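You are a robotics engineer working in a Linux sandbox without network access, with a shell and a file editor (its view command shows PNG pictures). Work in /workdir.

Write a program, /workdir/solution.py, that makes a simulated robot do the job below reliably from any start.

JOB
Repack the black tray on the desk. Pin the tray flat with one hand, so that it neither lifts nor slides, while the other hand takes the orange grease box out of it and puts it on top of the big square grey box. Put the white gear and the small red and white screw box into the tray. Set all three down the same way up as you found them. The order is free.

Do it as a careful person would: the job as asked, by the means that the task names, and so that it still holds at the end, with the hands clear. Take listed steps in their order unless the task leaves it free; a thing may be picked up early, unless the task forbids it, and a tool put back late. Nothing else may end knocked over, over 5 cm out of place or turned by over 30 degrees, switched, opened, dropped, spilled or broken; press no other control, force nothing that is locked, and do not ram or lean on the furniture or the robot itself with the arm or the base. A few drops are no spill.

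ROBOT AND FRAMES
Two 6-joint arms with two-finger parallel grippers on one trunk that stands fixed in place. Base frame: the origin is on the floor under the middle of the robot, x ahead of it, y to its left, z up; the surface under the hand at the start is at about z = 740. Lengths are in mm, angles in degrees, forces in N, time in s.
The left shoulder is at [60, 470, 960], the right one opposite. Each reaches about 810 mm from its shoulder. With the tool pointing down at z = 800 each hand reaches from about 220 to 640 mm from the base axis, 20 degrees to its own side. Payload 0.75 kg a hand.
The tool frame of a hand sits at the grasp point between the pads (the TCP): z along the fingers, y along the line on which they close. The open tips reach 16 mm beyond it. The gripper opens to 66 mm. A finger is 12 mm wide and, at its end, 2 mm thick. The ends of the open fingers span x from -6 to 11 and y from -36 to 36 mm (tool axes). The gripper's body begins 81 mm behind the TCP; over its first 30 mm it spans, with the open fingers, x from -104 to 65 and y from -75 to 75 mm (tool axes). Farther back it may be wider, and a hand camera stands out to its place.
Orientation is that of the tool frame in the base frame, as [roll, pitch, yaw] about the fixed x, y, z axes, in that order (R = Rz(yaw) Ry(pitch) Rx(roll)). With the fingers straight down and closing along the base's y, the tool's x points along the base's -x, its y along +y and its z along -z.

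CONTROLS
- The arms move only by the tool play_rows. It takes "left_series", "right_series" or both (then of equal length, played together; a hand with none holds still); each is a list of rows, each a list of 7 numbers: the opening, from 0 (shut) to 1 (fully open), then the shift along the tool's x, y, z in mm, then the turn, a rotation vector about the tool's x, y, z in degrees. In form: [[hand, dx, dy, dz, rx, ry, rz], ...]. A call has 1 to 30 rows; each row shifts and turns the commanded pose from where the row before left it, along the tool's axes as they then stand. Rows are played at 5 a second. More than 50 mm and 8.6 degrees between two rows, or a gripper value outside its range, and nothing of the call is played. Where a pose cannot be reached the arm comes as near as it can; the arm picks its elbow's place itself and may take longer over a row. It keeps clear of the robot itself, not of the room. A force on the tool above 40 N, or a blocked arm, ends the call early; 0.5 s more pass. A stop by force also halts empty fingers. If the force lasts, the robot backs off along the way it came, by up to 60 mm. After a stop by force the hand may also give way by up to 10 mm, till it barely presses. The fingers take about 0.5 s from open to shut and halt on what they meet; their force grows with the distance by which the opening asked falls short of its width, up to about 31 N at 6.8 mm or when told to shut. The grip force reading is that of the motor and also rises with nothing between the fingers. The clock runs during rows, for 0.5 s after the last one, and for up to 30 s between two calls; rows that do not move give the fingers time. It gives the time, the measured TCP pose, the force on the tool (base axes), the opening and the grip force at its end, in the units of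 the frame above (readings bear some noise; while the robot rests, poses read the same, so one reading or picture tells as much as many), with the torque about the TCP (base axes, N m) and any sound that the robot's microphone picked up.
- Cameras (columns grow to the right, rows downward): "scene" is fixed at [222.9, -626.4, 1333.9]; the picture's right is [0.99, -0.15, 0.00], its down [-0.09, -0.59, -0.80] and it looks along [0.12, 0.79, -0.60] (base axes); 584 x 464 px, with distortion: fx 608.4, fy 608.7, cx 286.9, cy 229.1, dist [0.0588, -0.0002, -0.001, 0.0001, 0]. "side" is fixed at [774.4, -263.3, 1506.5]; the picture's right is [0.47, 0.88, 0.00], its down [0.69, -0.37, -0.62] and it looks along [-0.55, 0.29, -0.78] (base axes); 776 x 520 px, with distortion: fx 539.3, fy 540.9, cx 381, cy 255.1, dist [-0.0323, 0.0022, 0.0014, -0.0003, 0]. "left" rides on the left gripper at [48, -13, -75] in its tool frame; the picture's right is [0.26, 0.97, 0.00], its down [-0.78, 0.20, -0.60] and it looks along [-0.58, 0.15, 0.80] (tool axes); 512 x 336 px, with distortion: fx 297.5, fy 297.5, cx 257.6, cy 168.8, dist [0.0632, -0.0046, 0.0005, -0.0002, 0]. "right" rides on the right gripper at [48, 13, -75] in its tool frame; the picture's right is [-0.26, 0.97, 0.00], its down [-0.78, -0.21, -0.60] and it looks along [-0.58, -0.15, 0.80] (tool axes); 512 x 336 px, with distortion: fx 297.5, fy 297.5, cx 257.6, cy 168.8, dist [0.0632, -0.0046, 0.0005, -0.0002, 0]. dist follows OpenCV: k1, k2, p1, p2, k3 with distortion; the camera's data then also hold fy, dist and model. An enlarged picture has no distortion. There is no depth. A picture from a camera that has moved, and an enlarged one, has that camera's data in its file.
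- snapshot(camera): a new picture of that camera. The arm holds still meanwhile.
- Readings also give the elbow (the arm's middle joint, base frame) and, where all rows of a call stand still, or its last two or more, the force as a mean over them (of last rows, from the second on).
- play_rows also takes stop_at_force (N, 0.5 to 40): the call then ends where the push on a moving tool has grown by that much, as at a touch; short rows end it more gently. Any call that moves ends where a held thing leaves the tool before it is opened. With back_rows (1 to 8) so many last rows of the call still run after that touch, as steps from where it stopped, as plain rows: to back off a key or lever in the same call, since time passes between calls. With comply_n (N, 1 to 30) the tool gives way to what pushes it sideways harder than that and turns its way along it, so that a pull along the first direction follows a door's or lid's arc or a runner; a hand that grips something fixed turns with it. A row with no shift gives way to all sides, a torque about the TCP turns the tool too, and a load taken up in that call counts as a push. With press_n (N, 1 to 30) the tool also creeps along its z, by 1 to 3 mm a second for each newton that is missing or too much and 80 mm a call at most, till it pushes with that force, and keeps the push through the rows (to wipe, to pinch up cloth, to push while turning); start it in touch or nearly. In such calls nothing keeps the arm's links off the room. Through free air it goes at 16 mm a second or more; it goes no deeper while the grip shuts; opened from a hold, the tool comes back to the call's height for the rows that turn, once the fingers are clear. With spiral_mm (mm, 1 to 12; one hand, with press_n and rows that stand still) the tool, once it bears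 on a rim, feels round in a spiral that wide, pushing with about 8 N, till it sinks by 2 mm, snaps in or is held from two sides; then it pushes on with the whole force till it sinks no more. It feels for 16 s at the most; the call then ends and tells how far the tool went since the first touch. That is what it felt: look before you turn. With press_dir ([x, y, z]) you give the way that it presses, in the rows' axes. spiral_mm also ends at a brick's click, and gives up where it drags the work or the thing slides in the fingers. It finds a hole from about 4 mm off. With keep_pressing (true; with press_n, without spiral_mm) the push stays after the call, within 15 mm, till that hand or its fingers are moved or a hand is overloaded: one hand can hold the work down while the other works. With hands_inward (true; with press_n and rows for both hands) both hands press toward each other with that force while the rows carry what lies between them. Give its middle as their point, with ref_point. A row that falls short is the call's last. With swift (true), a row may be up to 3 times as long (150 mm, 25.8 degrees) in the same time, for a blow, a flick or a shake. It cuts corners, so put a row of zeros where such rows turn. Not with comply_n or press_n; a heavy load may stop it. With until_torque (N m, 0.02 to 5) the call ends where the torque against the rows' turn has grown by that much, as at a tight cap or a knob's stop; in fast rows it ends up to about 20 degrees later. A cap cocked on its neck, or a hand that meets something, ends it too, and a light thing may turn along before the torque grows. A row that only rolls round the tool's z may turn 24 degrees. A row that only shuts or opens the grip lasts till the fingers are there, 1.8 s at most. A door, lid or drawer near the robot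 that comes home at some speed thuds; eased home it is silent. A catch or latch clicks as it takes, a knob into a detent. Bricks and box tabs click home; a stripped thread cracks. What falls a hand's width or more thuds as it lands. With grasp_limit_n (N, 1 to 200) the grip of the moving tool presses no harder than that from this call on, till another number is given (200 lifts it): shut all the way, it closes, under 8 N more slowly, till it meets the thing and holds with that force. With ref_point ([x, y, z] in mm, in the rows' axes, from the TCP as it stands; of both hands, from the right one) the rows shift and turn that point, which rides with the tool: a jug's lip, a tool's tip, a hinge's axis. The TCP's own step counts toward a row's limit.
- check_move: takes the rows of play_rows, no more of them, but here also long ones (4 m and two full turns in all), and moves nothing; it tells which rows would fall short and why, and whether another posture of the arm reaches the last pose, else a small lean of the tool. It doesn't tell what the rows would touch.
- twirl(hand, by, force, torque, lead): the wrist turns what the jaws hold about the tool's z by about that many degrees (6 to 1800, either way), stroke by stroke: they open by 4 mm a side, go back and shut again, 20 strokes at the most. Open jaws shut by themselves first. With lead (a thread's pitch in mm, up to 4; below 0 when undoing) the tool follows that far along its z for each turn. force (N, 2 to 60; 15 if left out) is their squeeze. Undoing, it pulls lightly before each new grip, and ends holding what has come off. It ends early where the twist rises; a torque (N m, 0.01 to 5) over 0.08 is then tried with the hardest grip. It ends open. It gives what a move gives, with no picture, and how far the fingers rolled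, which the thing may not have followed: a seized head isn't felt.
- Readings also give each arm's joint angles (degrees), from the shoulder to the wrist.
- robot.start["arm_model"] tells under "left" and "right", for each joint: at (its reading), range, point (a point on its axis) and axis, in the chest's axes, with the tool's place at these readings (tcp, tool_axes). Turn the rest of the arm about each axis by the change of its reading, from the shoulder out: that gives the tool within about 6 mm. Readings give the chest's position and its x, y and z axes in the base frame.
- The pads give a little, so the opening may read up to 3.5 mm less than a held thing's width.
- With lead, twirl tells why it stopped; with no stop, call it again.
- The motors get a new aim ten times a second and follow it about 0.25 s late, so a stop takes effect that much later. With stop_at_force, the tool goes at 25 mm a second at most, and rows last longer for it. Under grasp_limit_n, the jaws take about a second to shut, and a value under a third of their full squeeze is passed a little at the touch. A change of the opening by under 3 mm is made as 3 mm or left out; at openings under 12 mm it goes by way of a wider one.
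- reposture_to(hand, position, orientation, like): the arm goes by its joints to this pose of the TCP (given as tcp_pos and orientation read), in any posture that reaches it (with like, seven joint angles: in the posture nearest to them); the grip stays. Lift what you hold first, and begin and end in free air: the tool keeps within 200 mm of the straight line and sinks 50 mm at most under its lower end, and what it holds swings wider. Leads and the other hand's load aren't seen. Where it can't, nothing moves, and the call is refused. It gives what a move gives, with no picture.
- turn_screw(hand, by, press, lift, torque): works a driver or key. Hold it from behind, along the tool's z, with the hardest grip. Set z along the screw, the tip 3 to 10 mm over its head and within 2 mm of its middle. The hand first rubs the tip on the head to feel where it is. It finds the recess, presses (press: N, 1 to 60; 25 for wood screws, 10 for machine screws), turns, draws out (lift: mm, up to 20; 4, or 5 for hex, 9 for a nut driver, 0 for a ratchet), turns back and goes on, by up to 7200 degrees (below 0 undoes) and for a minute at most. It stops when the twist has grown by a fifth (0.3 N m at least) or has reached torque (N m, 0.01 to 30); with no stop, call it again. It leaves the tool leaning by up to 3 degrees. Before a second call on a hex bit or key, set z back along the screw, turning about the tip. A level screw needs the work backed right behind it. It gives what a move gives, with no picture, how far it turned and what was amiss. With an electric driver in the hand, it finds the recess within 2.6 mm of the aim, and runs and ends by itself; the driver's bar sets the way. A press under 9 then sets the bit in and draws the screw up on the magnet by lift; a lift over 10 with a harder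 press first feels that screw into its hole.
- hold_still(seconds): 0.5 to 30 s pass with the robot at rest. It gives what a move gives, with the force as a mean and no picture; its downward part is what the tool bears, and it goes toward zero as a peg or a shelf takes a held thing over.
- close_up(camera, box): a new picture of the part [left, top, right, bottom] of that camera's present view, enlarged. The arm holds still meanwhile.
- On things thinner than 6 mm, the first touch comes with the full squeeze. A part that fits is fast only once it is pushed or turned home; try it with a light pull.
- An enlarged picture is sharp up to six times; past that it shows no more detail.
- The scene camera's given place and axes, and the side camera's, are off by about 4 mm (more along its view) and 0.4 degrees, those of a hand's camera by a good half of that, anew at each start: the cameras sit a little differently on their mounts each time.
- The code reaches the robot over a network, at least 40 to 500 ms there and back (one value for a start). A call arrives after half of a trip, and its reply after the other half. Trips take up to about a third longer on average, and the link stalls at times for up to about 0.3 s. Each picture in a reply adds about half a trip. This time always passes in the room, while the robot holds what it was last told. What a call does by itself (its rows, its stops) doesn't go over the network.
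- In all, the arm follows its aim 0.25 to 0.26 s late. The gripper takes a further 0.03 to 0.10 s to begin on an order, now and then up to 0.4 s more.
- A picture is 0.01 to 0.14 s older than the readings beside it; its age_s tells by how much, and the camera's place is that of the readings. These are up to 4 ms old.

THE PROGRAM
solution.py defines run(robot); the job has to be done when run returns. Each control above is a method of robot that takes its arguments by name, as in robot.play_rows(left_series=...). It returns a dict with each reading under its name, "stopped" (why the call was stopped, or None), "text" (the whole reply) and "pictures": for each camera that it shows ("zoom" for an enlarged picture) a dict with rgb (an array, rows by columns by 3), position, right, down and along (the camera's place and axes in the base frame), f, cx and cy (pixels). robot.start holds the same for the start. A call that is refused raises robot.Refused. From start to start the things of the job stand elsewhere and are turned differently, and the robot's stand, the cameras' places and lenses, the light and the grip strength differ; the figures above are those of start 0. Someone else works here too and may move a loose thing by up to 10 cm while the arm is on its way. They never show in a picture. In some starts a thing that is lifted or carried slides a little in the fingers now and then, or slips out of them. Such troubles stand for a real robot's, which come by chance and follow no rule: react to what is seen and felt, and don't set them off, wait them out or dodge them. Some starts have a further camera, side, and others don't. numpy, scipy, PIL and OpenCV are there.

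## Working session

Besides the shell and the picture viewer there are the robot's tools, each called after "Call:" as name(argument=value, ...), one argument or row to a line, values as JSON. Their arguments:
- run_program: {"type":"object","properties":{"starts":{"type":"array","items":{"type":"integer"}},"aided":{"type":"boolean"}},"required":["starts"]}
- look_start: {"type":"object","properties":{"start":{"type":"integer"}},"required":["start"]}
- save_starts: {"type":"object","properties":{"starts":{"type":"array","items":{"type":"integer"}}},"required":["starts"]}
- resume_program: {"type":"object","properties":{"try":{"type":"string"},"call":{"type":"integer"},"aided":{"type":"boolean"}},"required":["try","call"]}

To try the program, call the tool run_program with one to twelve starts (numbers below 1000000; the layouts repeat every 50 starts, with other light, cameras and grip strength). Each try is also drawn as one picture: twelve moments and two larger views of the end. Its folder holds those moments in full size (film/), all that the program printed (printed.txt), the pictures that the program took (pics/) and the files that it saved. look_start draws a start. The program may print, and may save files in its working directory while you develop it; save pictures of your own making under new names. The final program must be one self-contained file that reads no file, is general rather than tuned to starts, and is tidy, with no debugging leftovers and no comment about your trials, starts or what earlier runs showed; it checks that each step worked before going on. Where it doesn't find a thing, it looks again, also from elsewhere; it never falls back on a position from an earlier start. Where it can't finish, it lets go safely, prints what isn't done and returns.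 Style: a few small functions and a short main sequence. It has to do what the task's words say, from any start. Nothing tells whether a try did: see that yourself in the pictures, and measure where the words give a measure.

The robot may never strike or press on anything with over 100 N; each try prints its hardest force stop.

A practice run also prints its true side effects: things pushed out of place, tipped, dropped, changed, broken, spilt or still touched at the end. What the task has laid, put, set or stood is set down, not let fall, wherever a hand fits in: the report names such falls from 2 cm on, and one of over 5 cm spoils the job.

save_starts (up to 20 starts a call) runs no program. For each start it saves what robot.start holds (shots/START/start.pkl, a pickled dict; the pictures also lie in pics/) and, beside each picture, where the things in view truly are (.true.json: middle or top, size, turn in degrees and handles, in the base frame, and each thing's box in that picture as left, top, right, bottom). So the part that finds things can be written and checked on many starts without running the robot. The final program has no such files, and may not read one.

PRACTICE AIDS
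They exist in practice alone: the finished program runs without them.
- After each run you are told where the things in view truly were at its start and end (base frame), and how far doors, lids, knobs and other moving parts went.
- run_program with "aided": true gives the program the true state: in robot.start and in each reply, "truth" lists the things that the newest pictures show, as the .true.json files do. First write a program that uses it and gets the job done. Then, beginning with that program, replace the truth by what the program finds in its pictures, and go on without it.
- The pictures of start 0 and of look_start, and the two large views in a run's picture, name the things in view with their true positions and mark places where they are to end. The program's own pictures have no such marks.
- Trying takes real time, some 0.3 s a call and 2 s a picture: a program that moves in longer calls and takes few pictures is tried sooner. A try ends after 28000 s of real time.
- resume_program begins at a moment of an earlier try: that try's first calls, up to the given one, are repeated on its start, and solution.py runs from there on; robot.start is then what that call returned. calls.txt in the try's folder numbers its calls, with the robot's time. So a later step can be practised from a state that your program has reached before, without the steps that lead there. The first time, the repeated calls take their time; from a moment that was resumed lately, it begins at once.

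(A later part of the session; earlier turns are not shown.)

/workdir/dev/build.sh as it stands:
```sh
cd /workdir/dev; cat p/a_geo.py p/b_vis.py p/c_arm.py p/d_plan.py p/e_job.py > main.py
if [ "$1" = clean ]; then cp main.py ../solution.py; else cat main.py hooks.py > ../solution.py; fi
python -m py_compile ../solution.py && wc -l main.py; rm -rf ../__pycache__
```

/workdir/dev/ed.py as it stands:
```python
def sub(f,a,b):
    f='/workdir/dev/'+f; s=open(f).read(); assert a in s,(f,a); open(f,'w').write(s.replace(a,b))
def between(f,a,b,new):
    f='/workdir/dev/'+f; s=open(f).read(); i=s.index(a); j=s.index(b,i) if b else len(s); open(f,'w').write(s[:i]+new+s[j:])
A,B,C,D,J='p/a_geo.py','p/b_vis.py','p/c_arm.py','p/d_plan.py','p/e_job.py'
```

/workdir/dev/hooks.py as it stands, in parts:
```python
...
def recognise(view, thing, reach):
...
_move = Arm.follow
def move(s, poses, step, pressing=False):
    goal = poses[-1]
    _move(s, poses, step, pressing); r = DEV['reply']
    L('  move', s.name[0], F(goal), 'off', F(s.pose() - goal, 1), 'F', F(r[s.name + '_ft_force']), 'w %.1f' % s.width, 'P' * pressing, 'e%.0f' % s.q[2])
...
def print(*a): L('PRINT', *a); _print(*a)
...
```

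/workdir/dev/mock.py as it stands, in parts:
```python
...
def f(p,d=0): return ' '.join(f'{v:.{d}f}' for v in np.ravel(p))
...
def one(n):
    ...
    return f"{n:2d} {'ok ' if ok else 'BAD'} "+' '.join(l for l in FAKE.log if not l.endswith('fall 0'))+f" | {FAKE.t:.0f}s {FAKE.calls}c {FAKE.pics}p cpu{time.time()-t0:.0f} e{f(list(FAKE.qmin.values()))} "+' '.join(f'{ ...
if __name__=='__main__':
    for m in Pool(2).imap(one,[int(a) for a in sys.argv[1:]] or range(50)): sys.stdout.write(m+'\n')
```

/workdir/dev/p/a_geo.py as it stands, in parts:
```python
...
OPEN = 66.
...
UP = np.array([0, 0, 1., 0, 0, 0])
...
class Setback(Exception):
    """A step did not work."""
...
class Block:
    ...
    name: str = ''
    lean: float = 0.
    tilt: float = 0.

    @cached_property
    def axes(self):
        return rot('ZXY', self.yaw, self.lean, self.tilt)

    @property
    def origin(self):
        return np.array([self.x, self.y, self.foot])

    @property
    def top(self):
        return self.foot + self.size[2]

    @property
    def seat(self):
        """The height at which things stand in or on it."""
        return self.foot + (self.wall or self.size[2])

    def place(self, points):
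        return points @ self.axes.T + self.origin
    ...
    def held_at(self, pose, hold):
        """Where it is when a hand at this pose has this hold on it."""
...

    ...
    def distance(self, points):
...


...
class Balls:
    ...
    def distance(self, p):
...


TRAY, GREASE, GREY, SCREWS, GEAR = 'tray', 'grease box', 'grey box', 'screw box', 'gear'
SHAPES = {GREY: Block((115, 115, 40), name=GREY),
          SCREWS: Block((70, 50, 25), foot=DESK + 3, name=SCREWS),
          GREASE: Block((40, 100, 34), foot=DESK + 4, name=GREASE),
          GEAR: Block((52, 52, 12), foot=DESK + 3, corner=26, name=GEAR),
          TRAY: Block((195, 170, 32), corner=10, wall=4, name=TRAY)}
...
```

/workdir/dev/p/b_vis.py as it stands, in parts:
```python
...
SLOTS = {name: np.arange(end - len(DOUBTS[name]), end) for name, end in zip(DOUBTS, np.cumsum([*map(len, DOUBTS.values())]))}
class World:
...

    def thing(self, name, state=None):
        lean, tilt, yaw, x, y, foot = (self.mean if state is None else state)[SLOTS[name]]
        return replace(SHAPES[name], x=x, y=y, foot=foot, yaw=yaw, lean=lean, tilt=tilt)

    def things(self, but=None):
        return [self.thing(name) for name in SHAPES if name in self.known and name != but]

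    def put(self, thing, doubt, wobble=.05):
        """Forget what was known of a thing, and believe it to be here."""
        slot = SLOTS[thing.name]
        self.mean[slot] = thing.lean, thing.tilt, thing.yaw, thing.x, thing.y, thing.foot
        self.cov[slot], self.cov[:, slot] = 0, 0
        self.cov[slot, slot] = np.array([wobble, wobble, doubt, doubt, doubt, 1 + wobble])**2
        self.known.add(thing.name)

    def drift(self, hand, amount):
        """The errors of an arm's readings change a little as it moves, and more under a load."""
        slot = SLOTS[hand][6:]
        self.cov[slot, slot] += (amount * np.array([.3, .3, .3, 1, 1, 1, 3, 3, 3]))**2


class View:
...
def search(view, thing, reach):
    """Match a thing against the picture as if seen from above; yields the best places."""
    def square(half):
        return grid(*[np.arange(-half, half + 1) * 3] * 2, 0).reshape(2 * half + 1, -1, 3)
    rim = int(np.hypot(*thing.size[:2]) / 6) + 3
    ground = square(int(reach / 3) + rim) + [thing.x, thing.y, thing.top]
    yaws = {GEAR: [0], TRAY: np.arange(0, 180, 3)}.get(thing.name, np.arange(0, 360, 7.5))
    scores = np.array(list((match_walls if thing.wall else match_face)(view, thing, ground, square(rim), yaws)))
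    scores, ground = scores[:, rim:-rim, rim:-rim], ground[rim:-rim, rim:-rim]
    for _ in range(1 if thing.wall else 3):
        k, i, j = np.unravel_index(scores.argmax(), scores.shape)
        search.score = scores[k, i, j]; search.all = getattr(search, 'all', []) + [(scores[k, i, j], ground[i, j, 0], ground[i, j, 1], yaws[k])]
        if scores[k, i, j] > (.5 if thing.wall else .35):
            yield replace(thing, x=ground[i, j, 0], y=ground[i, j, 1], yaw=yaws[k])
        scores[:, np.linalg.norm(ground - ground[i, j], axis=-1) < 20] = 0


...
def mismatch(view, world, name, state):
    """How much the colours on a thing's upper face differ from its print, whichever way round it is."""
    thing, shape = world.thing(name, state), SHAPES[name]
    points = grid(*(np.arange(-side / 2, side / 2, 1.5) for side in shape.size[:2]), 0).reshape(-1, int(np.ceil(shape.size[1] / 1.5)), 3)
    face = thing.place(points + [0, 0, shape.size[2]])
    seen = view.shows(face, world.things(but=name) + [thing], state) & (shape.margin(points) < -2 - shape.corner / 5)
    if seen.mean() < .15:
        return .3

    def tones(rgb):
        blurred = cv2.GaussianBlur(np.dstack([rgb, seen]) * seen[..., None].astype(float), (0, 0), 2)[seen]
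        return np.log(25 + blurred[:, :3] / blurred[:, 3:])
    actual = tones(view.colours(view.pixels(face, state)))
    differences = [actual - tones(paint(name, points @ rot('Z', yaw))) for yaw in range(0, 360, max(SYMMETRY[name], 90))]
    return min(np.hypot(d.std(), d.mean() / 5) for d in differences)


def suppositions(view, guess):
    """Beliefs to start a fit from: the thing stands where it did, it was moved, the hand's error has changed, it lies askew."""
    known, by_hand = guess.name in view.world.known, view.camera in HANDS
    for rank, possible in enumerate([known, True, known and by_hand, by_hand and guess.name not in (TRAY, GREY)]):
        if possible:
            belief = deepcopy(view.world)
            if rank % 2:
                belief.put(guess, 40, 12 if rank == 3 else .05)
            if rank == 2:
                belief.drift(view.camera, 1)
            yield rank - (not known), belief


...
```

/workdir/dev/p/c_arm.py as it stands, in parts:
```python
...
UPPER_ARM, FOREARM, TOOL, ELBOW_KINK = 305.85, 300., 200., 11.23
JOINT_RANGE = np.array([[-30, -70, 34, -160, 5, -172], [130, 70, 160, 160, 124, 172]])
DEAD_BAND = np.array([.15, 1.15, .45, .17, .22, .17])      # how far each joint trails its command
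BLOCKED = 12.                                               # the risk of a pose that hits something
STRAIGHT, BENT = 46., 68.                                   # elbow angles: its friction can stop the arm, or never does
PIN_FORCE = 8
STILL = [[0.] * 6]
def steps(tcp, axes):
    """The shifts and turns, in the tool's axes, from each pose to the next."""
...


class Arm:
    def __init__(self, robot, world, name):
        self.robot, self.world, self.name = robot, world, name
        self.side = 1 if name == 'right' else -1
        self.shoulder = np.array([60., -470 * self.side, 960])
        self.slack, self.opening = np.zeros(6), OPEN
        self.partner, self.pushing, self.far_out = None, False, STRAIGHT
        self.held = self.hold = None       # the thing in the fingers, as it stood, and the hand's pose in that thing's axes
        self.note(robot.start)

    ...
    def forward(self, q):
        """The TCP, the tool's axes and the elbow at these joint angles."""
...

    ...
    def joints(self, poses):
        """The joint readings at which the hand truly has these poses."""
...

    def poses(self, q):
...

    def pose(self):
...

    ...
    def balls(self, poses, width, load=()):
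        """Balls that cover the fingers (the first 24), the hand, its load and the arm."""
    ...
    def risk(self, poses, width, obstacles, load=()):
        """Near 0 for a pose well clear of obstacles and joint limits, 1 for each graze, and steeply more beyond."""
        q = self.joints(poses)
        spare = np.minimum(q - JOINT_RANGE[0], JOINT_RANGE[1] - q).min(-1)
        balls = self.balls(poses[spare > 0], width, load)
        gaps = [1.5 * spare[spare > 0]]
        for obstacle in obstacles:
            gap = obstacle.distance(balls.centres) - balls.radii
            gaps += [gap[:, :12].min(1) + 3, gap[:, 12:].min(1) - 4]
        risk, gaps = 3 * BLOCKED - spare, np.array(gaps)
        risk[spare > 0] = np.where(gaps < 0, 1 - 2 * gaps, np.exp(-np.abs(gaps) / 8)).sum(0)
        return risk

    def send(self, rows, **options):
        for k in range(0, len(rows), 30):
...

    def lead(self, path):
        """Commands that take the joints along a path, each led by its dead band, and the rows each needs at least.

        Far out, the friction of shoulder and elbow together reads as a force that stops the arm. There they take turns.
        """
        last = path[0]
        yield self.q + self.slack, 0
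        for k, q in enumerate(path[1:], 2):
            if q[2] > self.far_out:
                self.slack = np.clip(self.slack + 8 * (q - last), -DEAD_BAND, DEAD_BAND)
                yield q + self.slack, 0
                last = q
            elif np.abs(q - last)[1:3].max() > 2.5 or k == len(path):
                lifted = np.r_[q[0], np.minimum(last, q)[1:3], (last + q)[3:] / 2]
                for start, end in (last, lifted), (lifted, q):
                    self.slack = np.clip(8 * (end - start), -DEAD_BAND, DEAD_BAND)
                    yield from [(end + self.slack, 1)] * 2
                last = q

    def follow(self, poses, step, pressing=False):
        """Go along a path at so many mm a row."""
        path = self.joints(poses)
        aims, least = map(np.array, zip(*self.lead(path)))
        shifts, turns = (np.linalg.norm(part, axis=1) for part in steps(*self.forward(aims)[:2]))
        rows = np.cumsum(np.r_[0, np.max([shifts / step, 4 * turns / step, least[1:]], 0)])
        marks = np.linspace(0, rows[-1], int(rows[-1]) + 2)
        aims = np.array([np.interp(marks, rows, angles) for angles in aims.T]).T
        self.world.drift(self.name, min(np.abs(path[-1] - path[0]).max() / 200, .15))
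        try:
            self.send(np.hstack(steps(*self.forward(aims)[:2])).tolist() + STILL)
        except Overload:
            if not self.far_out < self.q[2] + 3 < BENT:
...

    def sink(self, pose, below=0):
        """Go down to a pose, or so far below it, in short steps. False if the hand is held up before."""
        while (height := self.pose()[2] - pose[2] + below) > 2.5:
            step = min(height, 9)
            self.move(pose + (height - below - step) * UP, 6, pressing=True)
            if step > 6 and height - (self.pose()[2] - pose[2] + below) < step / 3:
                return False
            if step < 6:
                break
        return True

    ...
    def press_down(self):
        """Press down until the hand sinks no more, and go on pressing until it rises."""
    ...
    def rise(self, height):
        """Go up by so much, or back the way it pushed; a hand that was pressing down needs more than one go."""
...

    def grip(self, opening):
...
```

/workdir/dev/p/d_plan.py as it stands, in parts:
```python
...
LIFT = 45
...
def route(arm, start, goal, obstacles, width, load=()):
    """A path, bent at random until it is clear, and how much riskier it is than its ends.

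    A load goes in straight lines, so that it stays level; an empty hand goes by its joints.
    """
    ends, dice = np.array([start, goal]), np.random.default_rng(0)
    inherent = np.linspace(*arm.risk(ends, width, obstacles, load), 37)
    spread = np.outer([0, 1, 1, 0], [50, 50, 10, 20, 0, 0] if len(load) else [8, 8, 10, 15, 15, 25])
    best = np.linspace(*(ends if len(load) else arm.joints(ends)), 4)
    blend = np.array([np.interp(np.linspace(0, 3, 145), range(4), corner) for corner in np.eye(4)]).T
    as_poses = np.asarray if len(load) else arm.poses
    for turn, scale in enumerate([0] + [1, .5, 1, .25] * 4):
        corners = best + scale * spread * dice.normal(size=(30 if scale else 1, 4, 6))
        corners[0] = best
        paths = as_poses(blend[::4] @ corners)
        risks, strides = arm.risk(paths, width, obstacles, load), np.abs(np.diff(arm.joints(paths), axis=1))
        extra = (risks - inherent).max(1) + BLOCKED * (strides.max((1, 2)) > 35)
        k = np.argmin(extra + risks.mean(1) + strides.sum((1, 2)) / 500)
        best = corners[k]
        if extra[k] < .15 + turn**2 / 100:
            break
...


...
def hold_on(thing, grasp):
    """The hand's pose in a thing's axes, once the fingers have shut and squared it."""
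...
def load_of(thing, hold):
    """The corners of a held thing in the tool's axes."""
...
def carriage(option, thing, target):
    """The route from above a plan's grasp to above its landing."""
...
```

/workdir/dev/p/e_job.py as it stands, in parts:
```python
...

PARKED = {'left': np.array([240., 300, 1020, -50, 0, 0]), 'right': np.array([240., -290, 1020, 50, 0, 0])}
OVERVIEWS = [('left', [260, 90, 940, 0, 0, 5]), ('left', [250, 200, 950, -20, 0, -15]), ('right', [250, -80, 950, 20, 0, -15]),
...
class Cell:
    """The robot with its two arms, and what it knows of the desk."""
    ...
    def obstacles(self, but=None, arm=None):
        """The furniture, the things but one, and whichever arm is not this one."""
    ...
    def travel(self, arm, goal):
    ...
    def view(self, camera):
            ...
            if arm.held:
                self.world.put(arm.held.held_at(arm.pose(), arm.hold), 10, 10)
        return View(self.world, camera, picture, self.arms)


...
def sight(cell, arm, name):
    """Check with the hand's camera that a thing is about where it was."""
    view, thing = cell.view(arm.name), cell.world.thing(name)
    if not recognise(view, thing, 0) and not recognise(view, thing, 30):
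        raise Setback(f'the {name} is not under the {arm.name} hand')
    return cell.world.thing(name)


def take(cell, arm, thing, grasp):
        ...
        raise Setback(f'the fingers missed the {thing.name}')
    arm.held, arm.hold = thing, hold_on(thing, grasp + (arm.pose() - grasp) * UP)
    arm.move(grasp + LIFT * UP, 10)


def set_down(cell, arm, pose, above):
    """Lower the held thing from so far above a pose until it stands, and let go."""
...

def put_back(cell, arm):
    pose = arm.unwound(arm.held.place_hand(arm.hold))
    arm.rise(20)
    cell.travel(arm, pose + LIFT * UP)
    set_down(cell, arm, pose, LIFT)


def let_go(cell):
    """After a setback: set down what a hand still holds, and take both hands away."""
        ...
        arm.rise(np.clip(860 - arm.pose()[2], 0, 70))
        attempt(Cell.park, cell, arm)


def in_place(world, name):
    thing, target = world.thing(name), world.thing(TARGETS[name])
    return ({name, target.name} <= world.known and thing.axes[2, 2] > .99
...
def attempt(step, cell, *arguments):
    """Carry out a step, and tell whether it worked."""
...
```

View /workdir/dev/v.png

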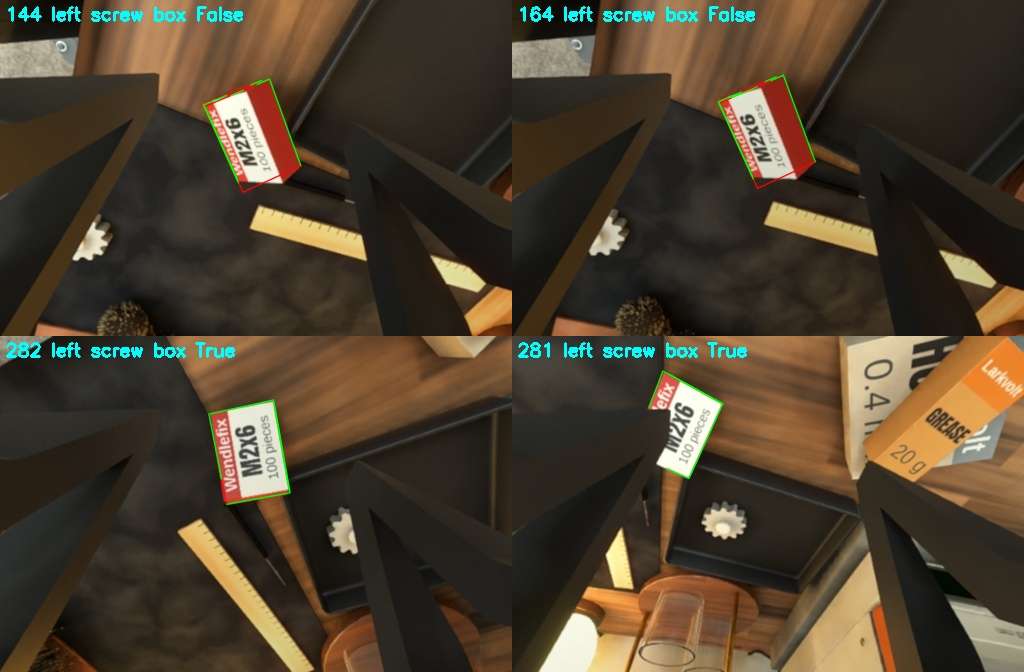

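```bash
cd /workdir/dev; cp -r p p_old4; cat > e1.py <<'EOF'
from ed import *
sub(C,"STRAIGHT, BENT = 46., 68.                                   # elbow angles: its friction can stop the arm, or never does","STRAIGHT = 46.                                              # below this elbow angle, friction can stop the arm")
sub(C,"JOINT_RANGE = np.array([[-30, -70, 34,","JOINT_RANGE = np.array([[-30, -70, 30,")
sub(C,"self.partner, self.pushing, self.far_out = None, False, STRAIGHT","self.partner, self.pushing = None, False")
sub(C,"""        gaps = [1.5 * spare[spare > 0]]
""","""        gaps = [1.5 * spare[spare > 0], 2 * (q[spare > 0][:, 2] - STRAIGHT).clip(0) - .5 * (STRAIGHT - q[spare > 0][:, 2]).clip(0)]
""")
between(C,"    def lead(self, path):","    def sink(self",'''    def lead(self, path):
        """Commands that take the joints along a path, each led by its dead band."""
        yield self.q + self.slack
        for q, change in zip(path[1:], np.diff(path, axis=0)):
            self.slack = np.clip(self.slack + 8 * change, -DEAD_BAND, DEAD_BAND)
            yield q + self.slack

    def follow(self, poses, step, pressing=False, tries=8):
        """Go along a path at so many mm a row.

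        As a stretched arm draws in, its friction can read as a force that stops it. It then goes on from there.
        """
        path = self.joints(poses)
        aims = np.array(list(self.lead(path)))
        shifts, turns = (np.linalg.norm(part, axis=1) for part in steps(*self.forward(aims)[:2]))
        rows = np.cumsum(np.r_[0, np.maximum(shifts, 4 * turns) / step])
        marks = np.linspace(0, rows[-1], int(rows[-1]) + 2)
        aims = np.array([np.interp(marks, rows, angles) for angles in aims.T]).T
        self.world.drift(self.name, min(np.abs(path[-1] - path[0]).max() / 200, .15))
        try:
            self.send(np.hstack(steps(*self.forward(aims)[:2])).tolist() + STILL)
        except Overload:
            if pressing or not tries or self.q[2] > min(STRAIGHT + 5, path[-1, 2] + 1):
                raise
            if self.partner.pushing:
                self.partner.press_down()
            self.follow(np.vstack([self.pose(), poses[np.abs(path - self.q).max(1).argmin():]]), step, tries=tries - 1)
        if pressing:
            self.slack = aims[-1] - self.q

''')
sub(C,"""        gaps = [1.5 * spare[spare > 0], 2 * (q[spare > 0][:, 2] - STRAIGHT).clip(0) - .5 * (STRAIGHT - q[spare > 0][:, 2]).clip(0)]
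""","""        gaps = [1.5 * spare[spare > 0]]
""")
sub(C,"""        return risk

    def send""","""        return risk + np.exp((STRAIGHT - q[..., 2]) / 4).clip(0, BLOCKED / 2)

    def send""")
# vision
sub(A,'''    @property
    def seat(self):''','''    @property
    def dip(self):
        """How far its lowest corner lies under the middle of its foot."""
        return np.abs(self.axes[2, :2]) @ self.size[:2] / 2

    @property
    def seat(self):''')
between(B,"    def thing(self, name, state=None):","    def things(self",'''    def thing(self, name, state=None):
        lean, tilt, yaw, x, y, lowest = (self.mean if state is None else state)[SLOTS[name]]
        thing = replace(SHAPES[name], x=x, y=y, yaw=yaw, lean=lean, tilt=tilt)
        return replace(thing, foot=lowest + thing.dip)

''')
between(B,"    def put(self, thing","    def drift(",'''    def put(self, thing, doubt, wobble=.05, height=1):
        """Forget what was known of a thing, and believe it to be here."""
        slot = SLOTS[thing.name]
        self.mean[slot] = thing.lean, thing.tilt, thing.yaw, thing.x, thing.y, thing.foot - thing.dip
        self.cov[slot], self.cov[:, slot] = 0, 0
        self.cov[slot, slot] = np.array([wobble, wobble, doubt, doubt, doubt, height])**2
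        self.known.add(thing.name)

''')
sub(B,"belief.put(guess, 40, 12 if rank == 3 else .05)","belief.put(guess, 40, *[12, 2.5] * (rank == 3))")
sub(J,"self.world.put(arm.held.held_at(arm.pose(), arm.hold), 10, 10)","self.world.put(arm.held.held_at(arm.pose(), arm.hold), 10, 10, 10)")
sub(B,"""    ground = square(int(reach / 3) + rim) + [thing.x, thing.y, thing.top]
""","""    rise = thing.axes[:, 2] * thing.size[2]
    ground = square(int(reach / 3) + rim) + thing.origin + rise
""")
sub(B,"yield replace(thing, x=ground[i, j, 0], y=ground[i, j, 1], yaw=yaws[k])","yield replace(thing, x=ground[i, j, 0] - rise[0], y=ground[i, j, 1] - rise[1], yaw=yaws[k])")
sub(B,"""    if seen.mean() < .15:
        return .3
""","""    if seen.mean() < .15:
        return .3 if np.linalg.norm(thing.origin - view.world.thing(name).origin) < 10 else 1
""")
sub(J,"'right': np.array([240., -290, 1020, 50, 0, 0])","'right': np.array([140., -240, 1020, 60, 0, 0])")
sub(J,"""        attempt(Cell.park, cell, arm)


def in_place""","""        attempt(Cell.park, cell, arm)
        arm.grip(OPEN)


def in_place""")
sub(J,'''    """Check with the hand's camera that a thing is about where it was."""
    view, thing = cell.view(arm.name), cell.world.thing(name)
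    if not recognise(view, thing, 0) and not recognise(view, thing, 30):
        raise Setback(f'the {name} is not under the {arm.name} hand')
    return cell.world.thing(name)
''','''    """Check with the hand's camera that a thing is about where it was."""
    view, thing = cell.view(arm.name), cell.world.thing(name)
    seen = recognise(view, thing, 0) or recognise(view, thing, 30)
    if not seen or np.linalg.norm(cell.world.thing(name).origin - thing.origin) > 20:
        raise Setback(f'the {name} is not under the {arm.name} hand')
    return cell.world.thing(name)
''')
sub('hooks.py',"def move(s, poses, step, pressing=False):","def move(s, poses, step, pressing=False, **k):")
sub('hooks.py',"_move(s, poses, step, pressing);","_move(s, poses, step, pressing, **k);")
EOF
python e1.py; sh build.sh; export OMP_NUM_THREADS=1 OPENBLAS_NUM_THREADS=1; python mock.py 0 5 9 18 25 32 34 37 47 | cut -c1-330
```

```text
1126 main.py
 0 ok  | l 7.5 [-0 -15 28]>16 pin[-79 -26 159 -49 -41] | l 1.6 [-38 0 28]>15 | r 1.0 [94 0 0]>120 | l 2.3 [-30 0 28]>-60 | 184s 86c 23p cpu8 e50 69 room2:6(l#29@477 92 851 -17 -8 28)
 5 ok  | l 7.1 [-0 -10 35]>22 pin[-79 -5 159 -49 -41] !no clear way for the left hand | l 7.4 [0 -15 28]>22 pin[-79 -26 159 -49 -41] | r 0.7 [36 0 0]>120 | l 1.3 [-60 0 21]>-0 | r 1.0 [71 0 0]>90 | l 2.8 [-30 0 28]>-45 | 300s 139c 33p cpu36 e33 58 room3:4(l#29@405 162 1008 -27 9 12)
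 9 ok  | l 6.0 [0 -15 21]>10 pin[-83 -85 46 -26 56] | r 0.6 [29 0 -7]>-60 | l 1.4 [-60 -0 21]>0 | r 1.1 [54 0 0]>90 | l 2.6 [-0 0 35]>-45 | 218s 105c 28p cpu8 e53 69 
18 ok  | l 5.6 [0 0 42]>-86 pin[63 -95 -40 50 0] | l 1.6 [-24 0 28]>15 | r 1.2 [58 0 0]>90 | l 3.6 [-60 0 21]>-60 | 184s 85c 24p cpu8 e51 52 
25 ok  | l 5.3 [0 0 42]>44 pin[63 -95 -40 50 0] | l 1.6 [-66 0 21]>15 | r 1.0 [55 0 7]>90 | l 3.7 [-60 0 21]>-60 | 181s 86c 23p cpu7 e51 52 
32 ok  | l 6.3 [0 -15 28]>56 pin[-75 -90 22 42 31] | l 1.4 [-85 -0 21]>15 | r 1.1 [60 0 0]>90 | l 2.3 [-30 0 28]>-60 | 186s 86c 23p cpu7 e54 69 
34 ok  | l 5.4 [0 0 42]>28 pin[63 -95 -40 50 0] | l 2.0 [-73 0 28]>15 | r 2.3 [53 0 7]>90 | r 5.8 [90 0 28]>75 | 176s 85c 23p cpu7 e57 41 
37 ok  | l 5.4 [0 -5 21]>-6 pin[-75 -97 22 42 31] | r 0.8 [185 0 7]>120 | l 2.4 [-60 0 14]>0 | r 1.3 [49 0 -7]>-90 | l 3.3 [90 0 -14]>105 | 240s 107c 28p cpu12 e51 59 
47 ok  | l 8.6 [-89 20 7]>-121 pin[-66 -72 -19 50 0] | l 1.8 [-98 0 28]>16 | r 1.1 [75 0 7]>120 | l 5.5 [-60 0 14]>-74 | 181s 86c 23p cpu5 e43 57 
```

```bash
cd /workdir/dev; cat > t5.py <<'EOF'
import sys
src=open('mock.py').read().replace("if __name__=='__main__':","if 0:")
exec(src)
_route=route
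def route(arm,start,goal,obstacles,width,load=()):
    p,r=_route(arm,start,goal,obstacles,width,load)
    fr=sys._getframe(1).f_code.co_name
    if fr=='travel':
        q=arm.joints(p); R=arm.risk(p,width,obstacles,load); k=R.argmax(); B=arm.balls(p[k],width,load)
        g=[(o.distance(B.centres)-B.radii) for o in obstacles]; j=int(np.argmin([x.min() for x in g]))
        sys.stdout.write(f'{arm.name} {f(start)} -> {f(goal)} extra {r:.1f} ends {R[0]:.1f} {R[-1]:.1f} max {R.max():.1f}@{k} e{q[0,2]:.0f} {q[:,2].min():.0f} {q[-1,2]:.0f} ob{j}:{obstacles[j].name} {g[j].min():.0f} #{g[j].argmin()}\n')
    return p,r
sys.stdout.write(one(int(sys.argv[1]))+'\n')
EOF
export OMP_NUM_THREADS=1 OPENBLAS_NUM_THREADS=1; python t5.py 5 | head -16; python t5.py 34 | tail -12;
```

```text
left 240 300 1020 -50 0 0 -> 300 253 939 -60 -0 -10 extra 0.0 ends 0.0 0.0 max 0.0@144 e119 109 109 ob3: 55 #29
left 300 253 939 -60 0 -10 -> 240 300 1020 -50 0 0 extra 0.0 ends 0.0 0.0 max 0.0@0 e109 109 119 ob3: 55 #29
right 140 -240 1020 60 0 0 -> 451 -44 868 40 0 20 extra 0.0 ends 0.0 0.0 max 0.0@144 e119 73 73 ob1: 75 #55
right 451 -44 868 40 0 20 -> 461 62 825 159 -49 -41 extra 0.0 ends 0.0 0.1 max 0.1@144 e73 69 69 ob14:tray 42 #1
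left 240 300 1020 -50 0 0 -> 541 7 833 -0 -10 35 extra 0.0 ends 0.0 0.5 max 0.5@144 e119 51 51 ob15:arm 18 #36
left 541 7 823 0 -10 35 -> 349 226 830 22 0 35 extra 9.2 ends 0.8 0.2 max 21.2@54 e52 52 123 ob2: -5 #29
left 541 7 843 0 -10 35 -> 541 5 823 -0 0 35 extra 0.0 ends 0.4 7.0 max 7.0@144 e51 35 35 ob14:arm 10 #36
left 541 5 860 0 0 35 -> 240 300 1020 -50 0 0 extra 0.0 ends 6.6 0.0 max 6.6@0 e33 33 119 ob15:arm 38 #36
right 477 83 854 159 -49 -41 -> 140 -240 1020 60 0 0 extra 0.0 ends 0.1 0.0 max 0.1@0 e58 58 119 ob14:tray 73 #5
left 240 300 1020 -50 0 -0 -> 300 253 939 -60 -0 -10 extra 0.0 ends 0.0 0.0 max 0.0@144 e119 109 109 ob3: 55 #29
left 300 253 939 -60 0 -10 -> 240 300 1020 -50 0 0 extra 0.0 ends 0.0 0.0 max 0.0@0 e109 109 119 ob3: 55 #29
right 140 -240 1020 60 0 0 -> 451 -46 868 40 0 20 extra 0.0 ends 0.0 0.0 max 0.0@144 e119 74 74 ob1: 75 #55
right 451 -46 868 40 0 20 -> 461 41 825 159 -49 -41 extra 0.0 ends 0.0 0.0 max 0.0@144 e74 74 76 ob14:tray 42 #1
left 240 300 1020 -50 0 0 -> 542 6 833 0 -15 28 extra 0.0 ends 0.0 0.5 max 0.5@144 e119 50 50 ob15:arm 33 #36
left 542 6 823 0 -15 28 -> 351 227 831 22 0 28 extra 0.5 ends 0.8 0.2 max 1.1@60 e50 50 121 ob2: 7 #29
left 349 230 864 22 0 28 -> 240 300 1020 -50 0 0 extra 0.0 ends 0.0 0.0 max 0.0@0 e121 119 119 ob12:grease box 34 #2
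left 304 26 864 28 -0 42 -> 253 -51 868 -40 0 20 extra 0.0 ends 0.0 0.0 max 0.0@64 e71 71 78 ob12:grease box 28 #3
left 254 -51 868 -40 0 20 -> 342 -106 824 -73 0 28 extra 0.0 ends 0.0 0.1 max 0.1@144 e78 61 61 ob11:screw box 41 #3
left 342 -106 814 -73 -0 28 -> 529 90 814 15 0 28 extra 0.1 ends 0.1 0.1 max 0.2@30 e61 59 59 ob10:grey box 17 #48
left 529 90 820 15 -0 28 -> 240 300 1020 -50 0 0 extra 0.0 ends 0.1 0.0 max 0.1@0 e59 59 119 ob2: 33 #29
right 140 -240 1020 60 -0 0 -> 422 -205 885 60 -0 -10 extra 0.0 ends 0.0 0.0 max 0.0@144 e119 82 82 ob7: 38 #36
right 422 -205 885 60 -0 -10 -> 451 -183 816 53 0 7 extra 0.0 ends 0.0 0.0 max 0.0@15 e82 82 91 ob7: 37 #36
right 451 -183 806 53 0 7 -> 368 -59 806 90 0 7 extra 0.0 ends 0.0 0.5 max 0.5@144 e91 81 81 ob10:grey box 10 #60
right 368 -60 811 90 0 7 -> 360 -96 885 100 -0 -10 extra 0.0 ends 0.0 0.0 max 0.0@0 e81 74 74 ob10:grey box 35 #1
right 360 -96 885 100 0 -10 -> 368 -65 816 90 0 28 extra -0.0 ends 0.0 0.0 max 0.0@144 e74 74 98 ob10:grey box 41 #1
right 368 -65 806 90 -0 28 -> 518 13 806 75 0 28 extra 0.0 ends 0.5 3.6 max 3.6@144 e99 41 41 ob13:tray 22 #44
right 518 13 812 75 -0 28 -> 140 -240 1020 60 0 0 extra 0.0 ends 3.6 0.0 max 3.6@0 e41 41 119 ob14:tray 37 #3
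34 ok  | l 5.4 [0 0 42]>28 pin[63 -95 -40 50 0] | l 2.0 [-73 0 28]>15 | r 2.3 [53 0 7]>90 | r 5.8 [90 0 28]>75 | 176s 85c 23p cpu7 e57 41 
```

```bash
cd /workdir/dev; cat > e2.py <<'EOF'
from ed import *
sub(D,"[0] + [1, .5, 1, .25] * 4","[0] + [1, .5, 2, .25] * 6")
sub(C,"""        self.held = self.hold = None       # the thing in the fingers, as it stood, and the hand's pose in that thing's axes
""","""        self.held = self.hold = None       # the thing in the fingers, and the hand's pose in that thing's axes
        self.taken_at = None
""")
sub(J,"""    arm.held, arm.hold = thing, hold_on(thing, grasp + (arm.pose() - grasp) * UP)
""","""    arm.held, arm.hold, arm.taken_at = thing, hold_on(thing, grasp + (arm.pose() - grasp) * UP), grasp
""")
between(J,"def put_back(cell, arm):","def let_go(",'''def put_back(cell, arm):
    arm.rise(20)
    cell.travel(arm, arm.taken_at + LIFT * UP)
    set_down(cell, arm, arm.taken_at, LIFT)


''')
EOF
python e2.py; sh build.sh; export OMP_NUM_THREADS=1 OPENBLAS_NUM_THREADS=1; python mock.py > mock.out; cut -c1-260 mock.out
```

```text
1126 main.py
 0 ok  | l 7.5 [-0 -15 28]>16 pin[-79 -26 159 -49 -41] | l 1.6 [-38 0 28]>15 | r 1.0 [94 0 0]>120 | l 2.3 [-30 0 28]>-60 | 184s 86c 23p cpu9 e50 69 room2:6(l#29@477 92 851 -17 -8 28)
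 1 ok  | l 5.2 [-0 -5 21]>-6 pin[-80 -96 19 49 41] | l 1.7 [-108 0 14]>15 | l 2.6 [-48 0 28]>-60 | 146s 67c 18p cpu6 e55 59 
 2 ok  | l 4.0 [0 0 14]>-33 pin[-86 -88 20 0 60] | l 1.4 [-114 0 21]>30 | l 1.9 [-60 -0 21]>-60 | 144s 67c 19p cpu7 e57 73 
 3 ok  | l 4.8 [0 -5 14]>-1 pin[-75 -97 202 -42 -31] | l 1.2 [-5 0 14]>30 | l 2.7 [-77 0 28]>-60 | 150s 68c 18p cpu8 e61 73 
 4 ok  | l 4.1 [-0 0 14]>79 pin[-84 -92 56 -26 56] | l 1.4 [-87 -0 14]>30 | l 2.2 [-61 0 28]>-60 | 150s 68c 18p cpu7 e57 57 
 5 BAD | l 7.1 [-0 -10 35]>22 pin[-79 -5 159 -49 -41] !no clear way for the left hand | l 7.1 [-0 -10 35]>22 pin[-79 -5 159 -49 -41] !no clear way for the left hand | l 7.1 [-0 -10 35]>22 pin[-79 -5 159 -49 -41] !no clear way for the left hand | 191s 88c 15p c
 6 ok  | l 4.8 [0 -5 14]>-39 pin[-75 -97 202 -42 -31] | l 2.6 [-4 0 -7]>-90 | l 2.7 [-50 0 35]>-45 | 153s 69c 19p cpu8 e54 73 
 7 ok  | l 4.5 [0 0 14]>-42 pin[-82 -92 -102 42 -31] | l 1.4 [-72 0 21]>30 | r 1.3 [65 0 -7]>90 | l 1.8 [-60 0 7]>-75 | 189s 88c 24p cpu8 e56 60 
 8 ok  | l 4.0 [0 0 14]>14 pin[-84 -92 40 0 60] | l 1.5 [-112 0 21]>30 | r 1.1 [191 0 14]>120 | l 1.6 [-30 0 14]>-60 | 190s 86c 23p cpu8 e57 73 
 9 ok  | l 6.0 [0 -15 21]>10 pin[-83 -85 46 -26 56] | r 0.6 [29 0 -7]>-60 | l 1.4 [-60 -0 21]>0 | r 1.1 [54 0 0]>90 | l 2.6 [-0 0 35]>-45 | 218s 105c 28p cpu8 e53 69 
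10 ok  | l 4.3 [0 0 14]>75 pin[-83 -85 46 -26 56] | l 1.6 [-1 0 -7]>-90 | l 2.0 [-59 0 21]>-60 | 149s 68c 19p cpu16 e54 73 room3:4(l#39@316 216 850 18 0 14)
11 ok  | l 4.1 [0 0 14]>-19 pin[-83 -85 30 0 60] | l 1.8 [-57 0 14]>30 | r 1.1 [82 0 0]>30 | l 1.9 [-30 0 14]>-60 | 184s 86c 23p cpu9 e57 69 
12 ok  | l 4.8 [-0 -5 21]>58 pin[-84 -92 40 0 60] | l 1.6 [-102 0 21]>30 | r 1.1 [119 0 -7]>150 | l 1.9 [-60 0 21]>-75 | 183s 86c 23p cpu8 e55 59 
13 ok  | l 4.9 [-181 -15 -14]>-174 pin[-41 -82 -21 50 0] | l 1.8 [-105 0 14]>29 | l 2.4 [-69 -0 28]>-46 | 149s 67c 18p cpu7 e55 38 room2:4(l#24@547 183 778 -181 -15 -14)
14 ok  | l 4.8 [0 0 14]>41 pin[-76 -99 29 49 41] | l 1.5 [-127 0 21]>30 | r 1.6 [26 0 -21]>-30 | l 1.7 [60 0 -14]>120 | 193s 87c 24p cpu9 e57 66 
15 ok  | l 4.0 [0 0 14]>41 pin[-84 -92 56 -26 56] | l 2.0 [-48 0 7]>30 | r 1.1 [72 0 0]>90 | l 1.9 [-30 0 14]>-60 | 180s 85c 23p cpu8 e57 69 
16 ok  | l 4.9 [0 -5 14]>23 pin[-75 -97 202 -42 -31] | l 2.6 [27 -8 14]>30 | l 2.7 [-114 0 28]>-45 | 152s 68c 18p cpu7 e55 73 
17 ok  | l 4.7 [-0 -5 21]>-0 pin[-83 -85 30 0 60] | r 0.8 [5 0 -7]>-60 | l 1.2 [-60 0 21]>30 | l 1.9 [-55 0 21]>-60 | 174s 85c 23p cpu7 e55 59 
18 ok  | l 5.8 [0 0 42]>-86 pin[63 -95 -40 50 0] | l 1.6 [-24 0 28]>15 | r 1.2 [58 0 0]>90 | l 3.6 [-60 0 21]>-60 | 184s 85c 24p cpu8 e51 52 
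19 ok  | l 4.1 [0 0 14]>-11 pin[-84 -92 56 -26 56] | l 1.6 [-8 0 14]>30 | r 1.2 [42 0 -7]>60 | l 1.9 [-30 0 14]>-60 | 181s 85c 23p cpu9 e57 58 
20 ok  | l 4.7 [0 0 14]>-30 pin[-84 -92 24 26 56] | l 1.4 [-37 0 -7]>-90 | l 2.4 [-85 0 28]>-60 | 143s 67c 18p cpu8 e59 70 
21 ok  | l 4.3 [0 0 14]>62 pin[-83 -78 14 26 56] | l 1.1 [14 0 -14]>-90 | l 2.4 [100 -0 -28]>135 NO left grey box 0.33 | 160s 71c 20p cpu9 e62 70 
22 ok  | l 4.2 [0 0 14]>52 pin[-83 -85 46 -26 56] | l 1.7 [-56 0 7]>30 | r 1.2 [82 0 -7]>120 | l 1.9 [-30 -0 14]>-60 | 185s 86c 23p cpu9 e57 64 
23 ok  | l 4.5 [0 0 14]>-37 pin[-83 -78 14 26 56] | l 1.4 [-7 0 7]>30 | r 1.1 [189 0 14]>120 | l 1.9 [-30 0 14]>-60 | 189s 85c 24p cpu9 e57 73 
24 ok  | l 4.0 [0 0 14]>-73 pin[-83 -85 14 26 56] | l 1.2 [-2 0 -7]>-90 | l 2.4 [98 0 -28]>135 | 157s 70c 18p cpu8 e58 70 
25 ok  | l 5.3 [0 0 42]>44 pin[63 -95 -40 50 0] | l 1.6 [-66 0 21]>15 | r 1.0 [55 0 7]>90 | l 3.7 [-60 0 21]>-60 | 181s 86c 23p cpu8 e51 52 
26 ok  NO left grease box 0.33 | l 4.3 [0 0 14]>73 pin[-86 -88 4 26 56] | l 1.4 [-99 0 21]>30 | r 1.3 [46 0 -21]>-90 | l 1.5 [-30 0 14]>-60 | 193s 87c 23p cpu13 e57 73 
27 ok  | l 5.5 [91 -20 7]>41 pin[-61 -72 -41 42 -31] | l 1.5 [-19 0 7]>16 | r 1.1 [55 0 0]>90 | l 2.2 [-120 0 14]>-59 | 184s 86c 23p cpu9 e59 63 
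28 ok  | l 4.1 [-3 -0 7]>-48 pin[-89 -83 -3 23 46] | l 1.6 [-8 0 7]>27 | r 1.1 [63 0 0]>90 | l 1.9 [60 0 -14]>117 | 188s 86c 23p cpu10 e56 69 
29 ok  | l 4.1 [0 0 14]>92 pin[-83 -85 14 26 56] | l 1.2 [26 0 -14]>-90 | l 2.3 [-76 0 28]>-60 | 148s 68c 18p cpu8 e56 70 
30 ok  | l 3.7 [-3 0 14]>-18 pin[-88 -88 37 0 60] | l 2.2 [-203 -0 -7]>-138 | l 2.1 [-71 0 28]>-48 | 140s 66c 18p cpu7 e51 75 
31 ok  | l 4.4 [-0 0 14]>6 pin[-82 -92 10 23 46] | l 1.1 [5 0 -14]>-90 | l 2.3 [-51 0 28]>-60 | 140s 67c 18p cpu7 e54 68 
32 ok  | l 6.3 [0 -15 28]>56 pin[-75 -90 22 42 31] | l 1.4 [-85 -0 21]>15 | r 1.1 [60 0 0]>90 | l 2.3 [-30 0 28]>-60 | 186s 86c 23p cpu7 e54 69 
33 ok  | l 2.3 [-91 0 7]>-118 pin[-48 -71 53 26 56] | l 1.5 [-121 0 21]>14 | r 1.0 [69 0 0]>90 | l 2.1 [-30 0 28]>-46 | 181s 86c 23p cpu8 e65 58 
34 ok  | l 5.4 [0 0 42]>28 pin[63 -95 -40 50 0] | l 2.0 [-73 0 28]>15 | r 2.3 [53 0 7]>90 | r 5.8 [90 0 28]>75 | 176s 85c 23p cpu7 e57 41 
35 ok  | l 3.8 [0 0 14]>42 pin[-83 -85 46 -26 56] | r 1.2 [178 0 7]>120 | l 1.2 [-60 0 21]>30 | l 2.7 [-58 0 35]>-45 | 183s 86c 23p cpu8 e54 73 
36 ok  | l 5.0 [-0 -5 21]>16 pin[-80 -96 19 49 41] | l 1.4 [-11 0 21]>30 | l 2.5 [-61 0 35]>-45 | 143s 66c 18p cpu7 e55 59 
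37 ok  | l 5.4 [0 -5 21]>-6 pin[-75 -97 22 42 31] | r 0.8 [185 0 7]>120 | l 2.3 [-60 0 21]>15 | r 1.3 [49 0 -7]>-90 | l 3.5 [90 0 -14]>120 | 238s 106c 28p cpu12 e51 59 
38 ok  | l 5.1 [0 0 14]>-44 pin[-80 -96 -40 60 0] | l 2.1 [-68 0 -7]>-90 | l 2.2 [-50 0 28]>-60 | 148s 68c 18p cpu8 e55 70 
39 ok  | l 4.6 [-184 -15 -7]>-198 pin[-69 -73 -106 42 -31] | r 0.8 [35 0 -14]>-60 | l 1.3 [-60 0 14]>26 | r 1.5 [34 0 -21]>-30 | l 1.9 [90 0 -14]>116 | 241s 108c 28p cpu10 e68 60 
40 ok  | l 4.7 [-0 -5 21]>68 pin[-84 -92 40 0 60] | l 1.6 [-79 0 21]>30 | r 1.1 [74 0 -7]>90 | l 1.9 [-60 0 21]>-75 | 184s 85c 23p cpu7 e55 59 
41 ok  | l 5.3 [-0 -5 21]>-68 pin[-80 -96 19 49 41] | l 1.3 [-96 0 21]>30 | r 1.1 [54 0 0]>90 | l 1.9 [-60 0 21]>-75 | 189s 87c 23p cpu7 e55 59 
42 ok  | l 4.8 [0 0 14]>-45 pin[-76 -99 29 49 41] | l 1.6 [-97 0 14]>30 | r 1.2 [57 0 -14]>-90 | l 2.3 [-60 0 7]>-75 | 189s 87c 23p cpu8 e56 73 
43 ok  | l 3.9 [0 0 14]>15 pin[-83 -85 30 0 60] | r 2.0 [113 0 14]>120 | l 1.2 [-60 0 21]>30 | l 1.7 [-53 0 21]>-60 | 182s 86c 23p cpu8 e57 73 
44 ok  | l 4.1 [3 0 14]>-18 pin[-80 -92 3 23 46] | l 1.2 [34 0 -14]>-87 | l 2.6 [-60 0 35]>-42 | 146s 67c 18p cpu7 e58 73 
45 ok  | l 4.6 [0 0 14]>38 pin[-79 -26 159 -49 -41] | l 2.5 [32 0 -14]>-90 | l 2.4 [-57 0 28]>-45 | 145s 67c 18p cpu7 e46 59 
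46 ok  | l 3.8 [0 0 14]>34 pin[-84 -92 56 -26 56] | r 2.5 [97 8 14]>120 | l 1.2 [-60 0 21]>30 | l 2.7 [-60 0 35]>-45 | 177s 86c 24p cpu8 e55 73 
47 ok  | l 8.6 [-89 20 7]>-121 pin[-66 -72 -19 50 0] | l 1.8 [-98 0 28]>16 | r 1.1 [75 0 7]>120 | l 5.5 [-60 0 14]>-74 | 181s 86c 23p cpu5 e43 57 
48 ok  | l 4.8 [0 -5 14]>-2 pin[-75 -97 202 -42 -31] | l 1.2 [-57 0 21]>30 | l 2.2 [-70 0 28]>-60 | 153s 69c 18p cpu6 e58 73 
49 ok  | l 3.9 [0 0 14]>-37 pin[-84 -92 40 0 60] | l 2.3 [-91 0 7]>30 | l 2.8 [-74 0 35]>-45 | 146s 67c 18p cpu6 e57 73 
```

```bash
cd /workdir/dev; cat > t6.py <<'EOF'
import sys,pickle
src=open('mock.py').read().replace("if __name__=='__main__':","if 0:")
exec(src)
_route=route; CASES=[]
def route(arm,start,goal,obstacles,width,load=()):
    p,r=_route(arm,start,goal,obstacles,width,load)
    if len(load) and arm.held and arm.held.name==GREASE and not CASES: CASES.append((arm,start,goal,obstacles,width,load))
    return p,r
def variant(arm,start,goal,obstacles,width,load,seed,scales,n=30,ordered=False):
    ends, dice = np.array([start, goal]), np.random.default_rng(seed)
    inherent = np.linspace(*arm.risk(ends, width, obstacles, load), 37)
    spread = np.outer([0, 1, 1, 0], [50, 50, 10, 20, 0, 0])
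    best = np.linspace(*ends, 4)
    blend = np.array([np.interp(np.linspace(0, 3, 145), range(4), corner) for corner in np.eye(4)]).T
    for turn, scale in enumerate([0] + scales):
        corners = best + scale * spread * dice.normal(size=(n if scale else 1, 4, 6))
        corners[0] = best
        paths = blend[::4] @ corners
        risks, strides = arm.risk(paths, width, obstacles, load), np.abs(np.diff(arm.joints(paths), axis=1))
        extra = (risks - inherent).max(1) + BLOCKED * (strides.max((1, 2)) > 35)
        k = np.argmin(extra + risks.mean(1) + strides.sum((1, 2)) / 500)
        best = corners[k]
        if extra[k] < .15 + turn**2 / 100:
            break
    return extra[k],turn,best
one(int(sys.argv[1])); c=CASES[0]
for scales in ([1,.5,1,.25]*4,[1,.5,2,.25]*6):
  for seed in range(8):
    e,t,b=variant(*c,seed,scales); sys.stdout.write(f'{e:.1f} {t} {f(b[1])} | {f(b[2])}\n')
EOF
export OMP_NUM_THREADS=1 OPENBLAS_NUM_THREADS=1; python t6.py 5
```

```text
9.2 16 533 80 844 -13 -7 35 | 268 277 863 -5 -3 35
13.5 16 593 101 828 30 -7 35 | 416 163 844 -8 -3 35
9.3 16 544 129 839 43 -7 35 | 562 57 856 -27 -3 35
9.9 16 560 33 844 -38 -7 35 | 406 177 855 7 -3 35
9.9 16 558 42 853 -40 -7 35 | 348 242 830 41 -3 35
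18.7 16 558 79 836 -11 -7 35 | 325 221 827 11 -3 35
15.5 16 559 92 832 25 -7 35 | 452 154 834 -20 -3 35
22.9 16 579 59 824 -19 -7 35 | 447 153 836 4 -3 35
8.6 24 534 75 843 -11 -7 35 | 269 293 862 -10 -3 35
11.3 24 583 109 821 31 -7 35 | 440 151 850 -8 -3 35
9.3 24 544 129 839 43 -7 35 | 562 57 856 -27 -3 35
10.7 24 553 60 852 -17 -7 35 | 288 240 837 -8 -3 35
8.3 24 570 38 859 -33 -7 35 | 334 243 830 33 -3 35
15.2 24 549 73 845 -8 -7 35 | 308 215 829 -37 -3 35
9.4 24 550 96 859 10 -7 35 | 263 248 833 -31 -3 35
22.9 24 579 59 824 -19 -7 35 | 447 153 836 4 -3 35
```

```bash
cd /workdir/dev; cat > t7.py <<'EOF'
import sys,pickle
src=open('t6.py').read().split('one(int')[0]
exec(src)
_pp=plan_pinned; OPT=[]
def plan_pinned(*a):
    o=_pp(*a); OPT.append((o,a)); return o
one(int(sys.argv[1])); o,a=OPT[0]; thing,target=a[2:4]
p,e=carriage(o,thing,target); print=lambda *a: sys.stdout.write(' '.join(map(str,a))+'\n')
print('planned',o.risk,e,f(o.pin)); arm=o.arm; load=load_of(thing,hold_on(thing,o.grasp)); c=CASES[0]
for k in range(0,145,12):
    B=arm.balls(p[k],40,load)
    print(f(p[k]),'e%.0f'%arm.joints(p[k])[2],*[f"{n}:{(ob.distance(B.centres)-B.radii).min():.0f}#{(ob.distance(B.centres)-B.radii).argmin()}" for n,ob in [('printer',o.obstacles[2]),('pin',o.obstacles[-1]),('realpin',c[3][-1])]], '%.1f %.1f'%(arm.risk(p[k:k+1],40,o.obstacles,load)[0],arm.risk(p[k:k+1],c[4],c[3],c[5])[0]))
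print(f(c[1]),f(c[2]),c[4])
EOF
export OMP_NUM_THREADS=1 OPENBLAS_NUM_THREADS=1; python t7.py 5
```

```text
planned 7.077131424495417 0.8165331700633993 461 62 780 159 -49 -41
541 7 823 -0 -10 35 e52 printer:93#29 pin:14#36 realpin:11#36 0.7 0.8
543 26 832 2 -9 35 e56 printer:76#29 pin:19#44 realpin:18#44 0.3 0.3
546 45 841 3 -8 35 e60 printer:60#29 pin:17#44 realpin:14#44 0.3 0.3
549 64 850 5 -8 35 e63 printer:43#29 pin:26#36 realpin:24#44 0.1 0.1
551 83 860 7 -7 35 e66 printer:26#29 pin:29#36 realpin:27#36 0.1 0.1
474 125 866 2 -6 35 e95 printer:13#39 pin:4#57 realpin:4#57 1.3 1.3
396 166 872 -3 -5 35 e117 printer:43#49 pin:26#56 realpin:24#56 0.3 0.3
318 208 879 -8 -4 35 e134 printer:119#49 pin:63#60 realpin:61#60 0.0 0.0
240 250 885 -13 -3 35 e149 printer:196#49 pin:104#60 realpin:102#60 0.4 0.4
268 244 871 -4 -3 35 e144 printer:171#49 pin:92#60 realpin:91#60 0.2 0.2
295 238 858 5 -2 35 e138 printer:144#60 pin:89#6 realpin:88#6 0.0 0.0
322 232 844 13 -1 35 e131 printer:114#60 pin:73#14 realpin:71#18 0.0 0.0
349 226 830 22 0 35 e123 printer:86#60 pin:55#22 realpin:51#30 0.2 0.2
541 7 823 0 -10 35 349 226 830 22 0 35 38
```

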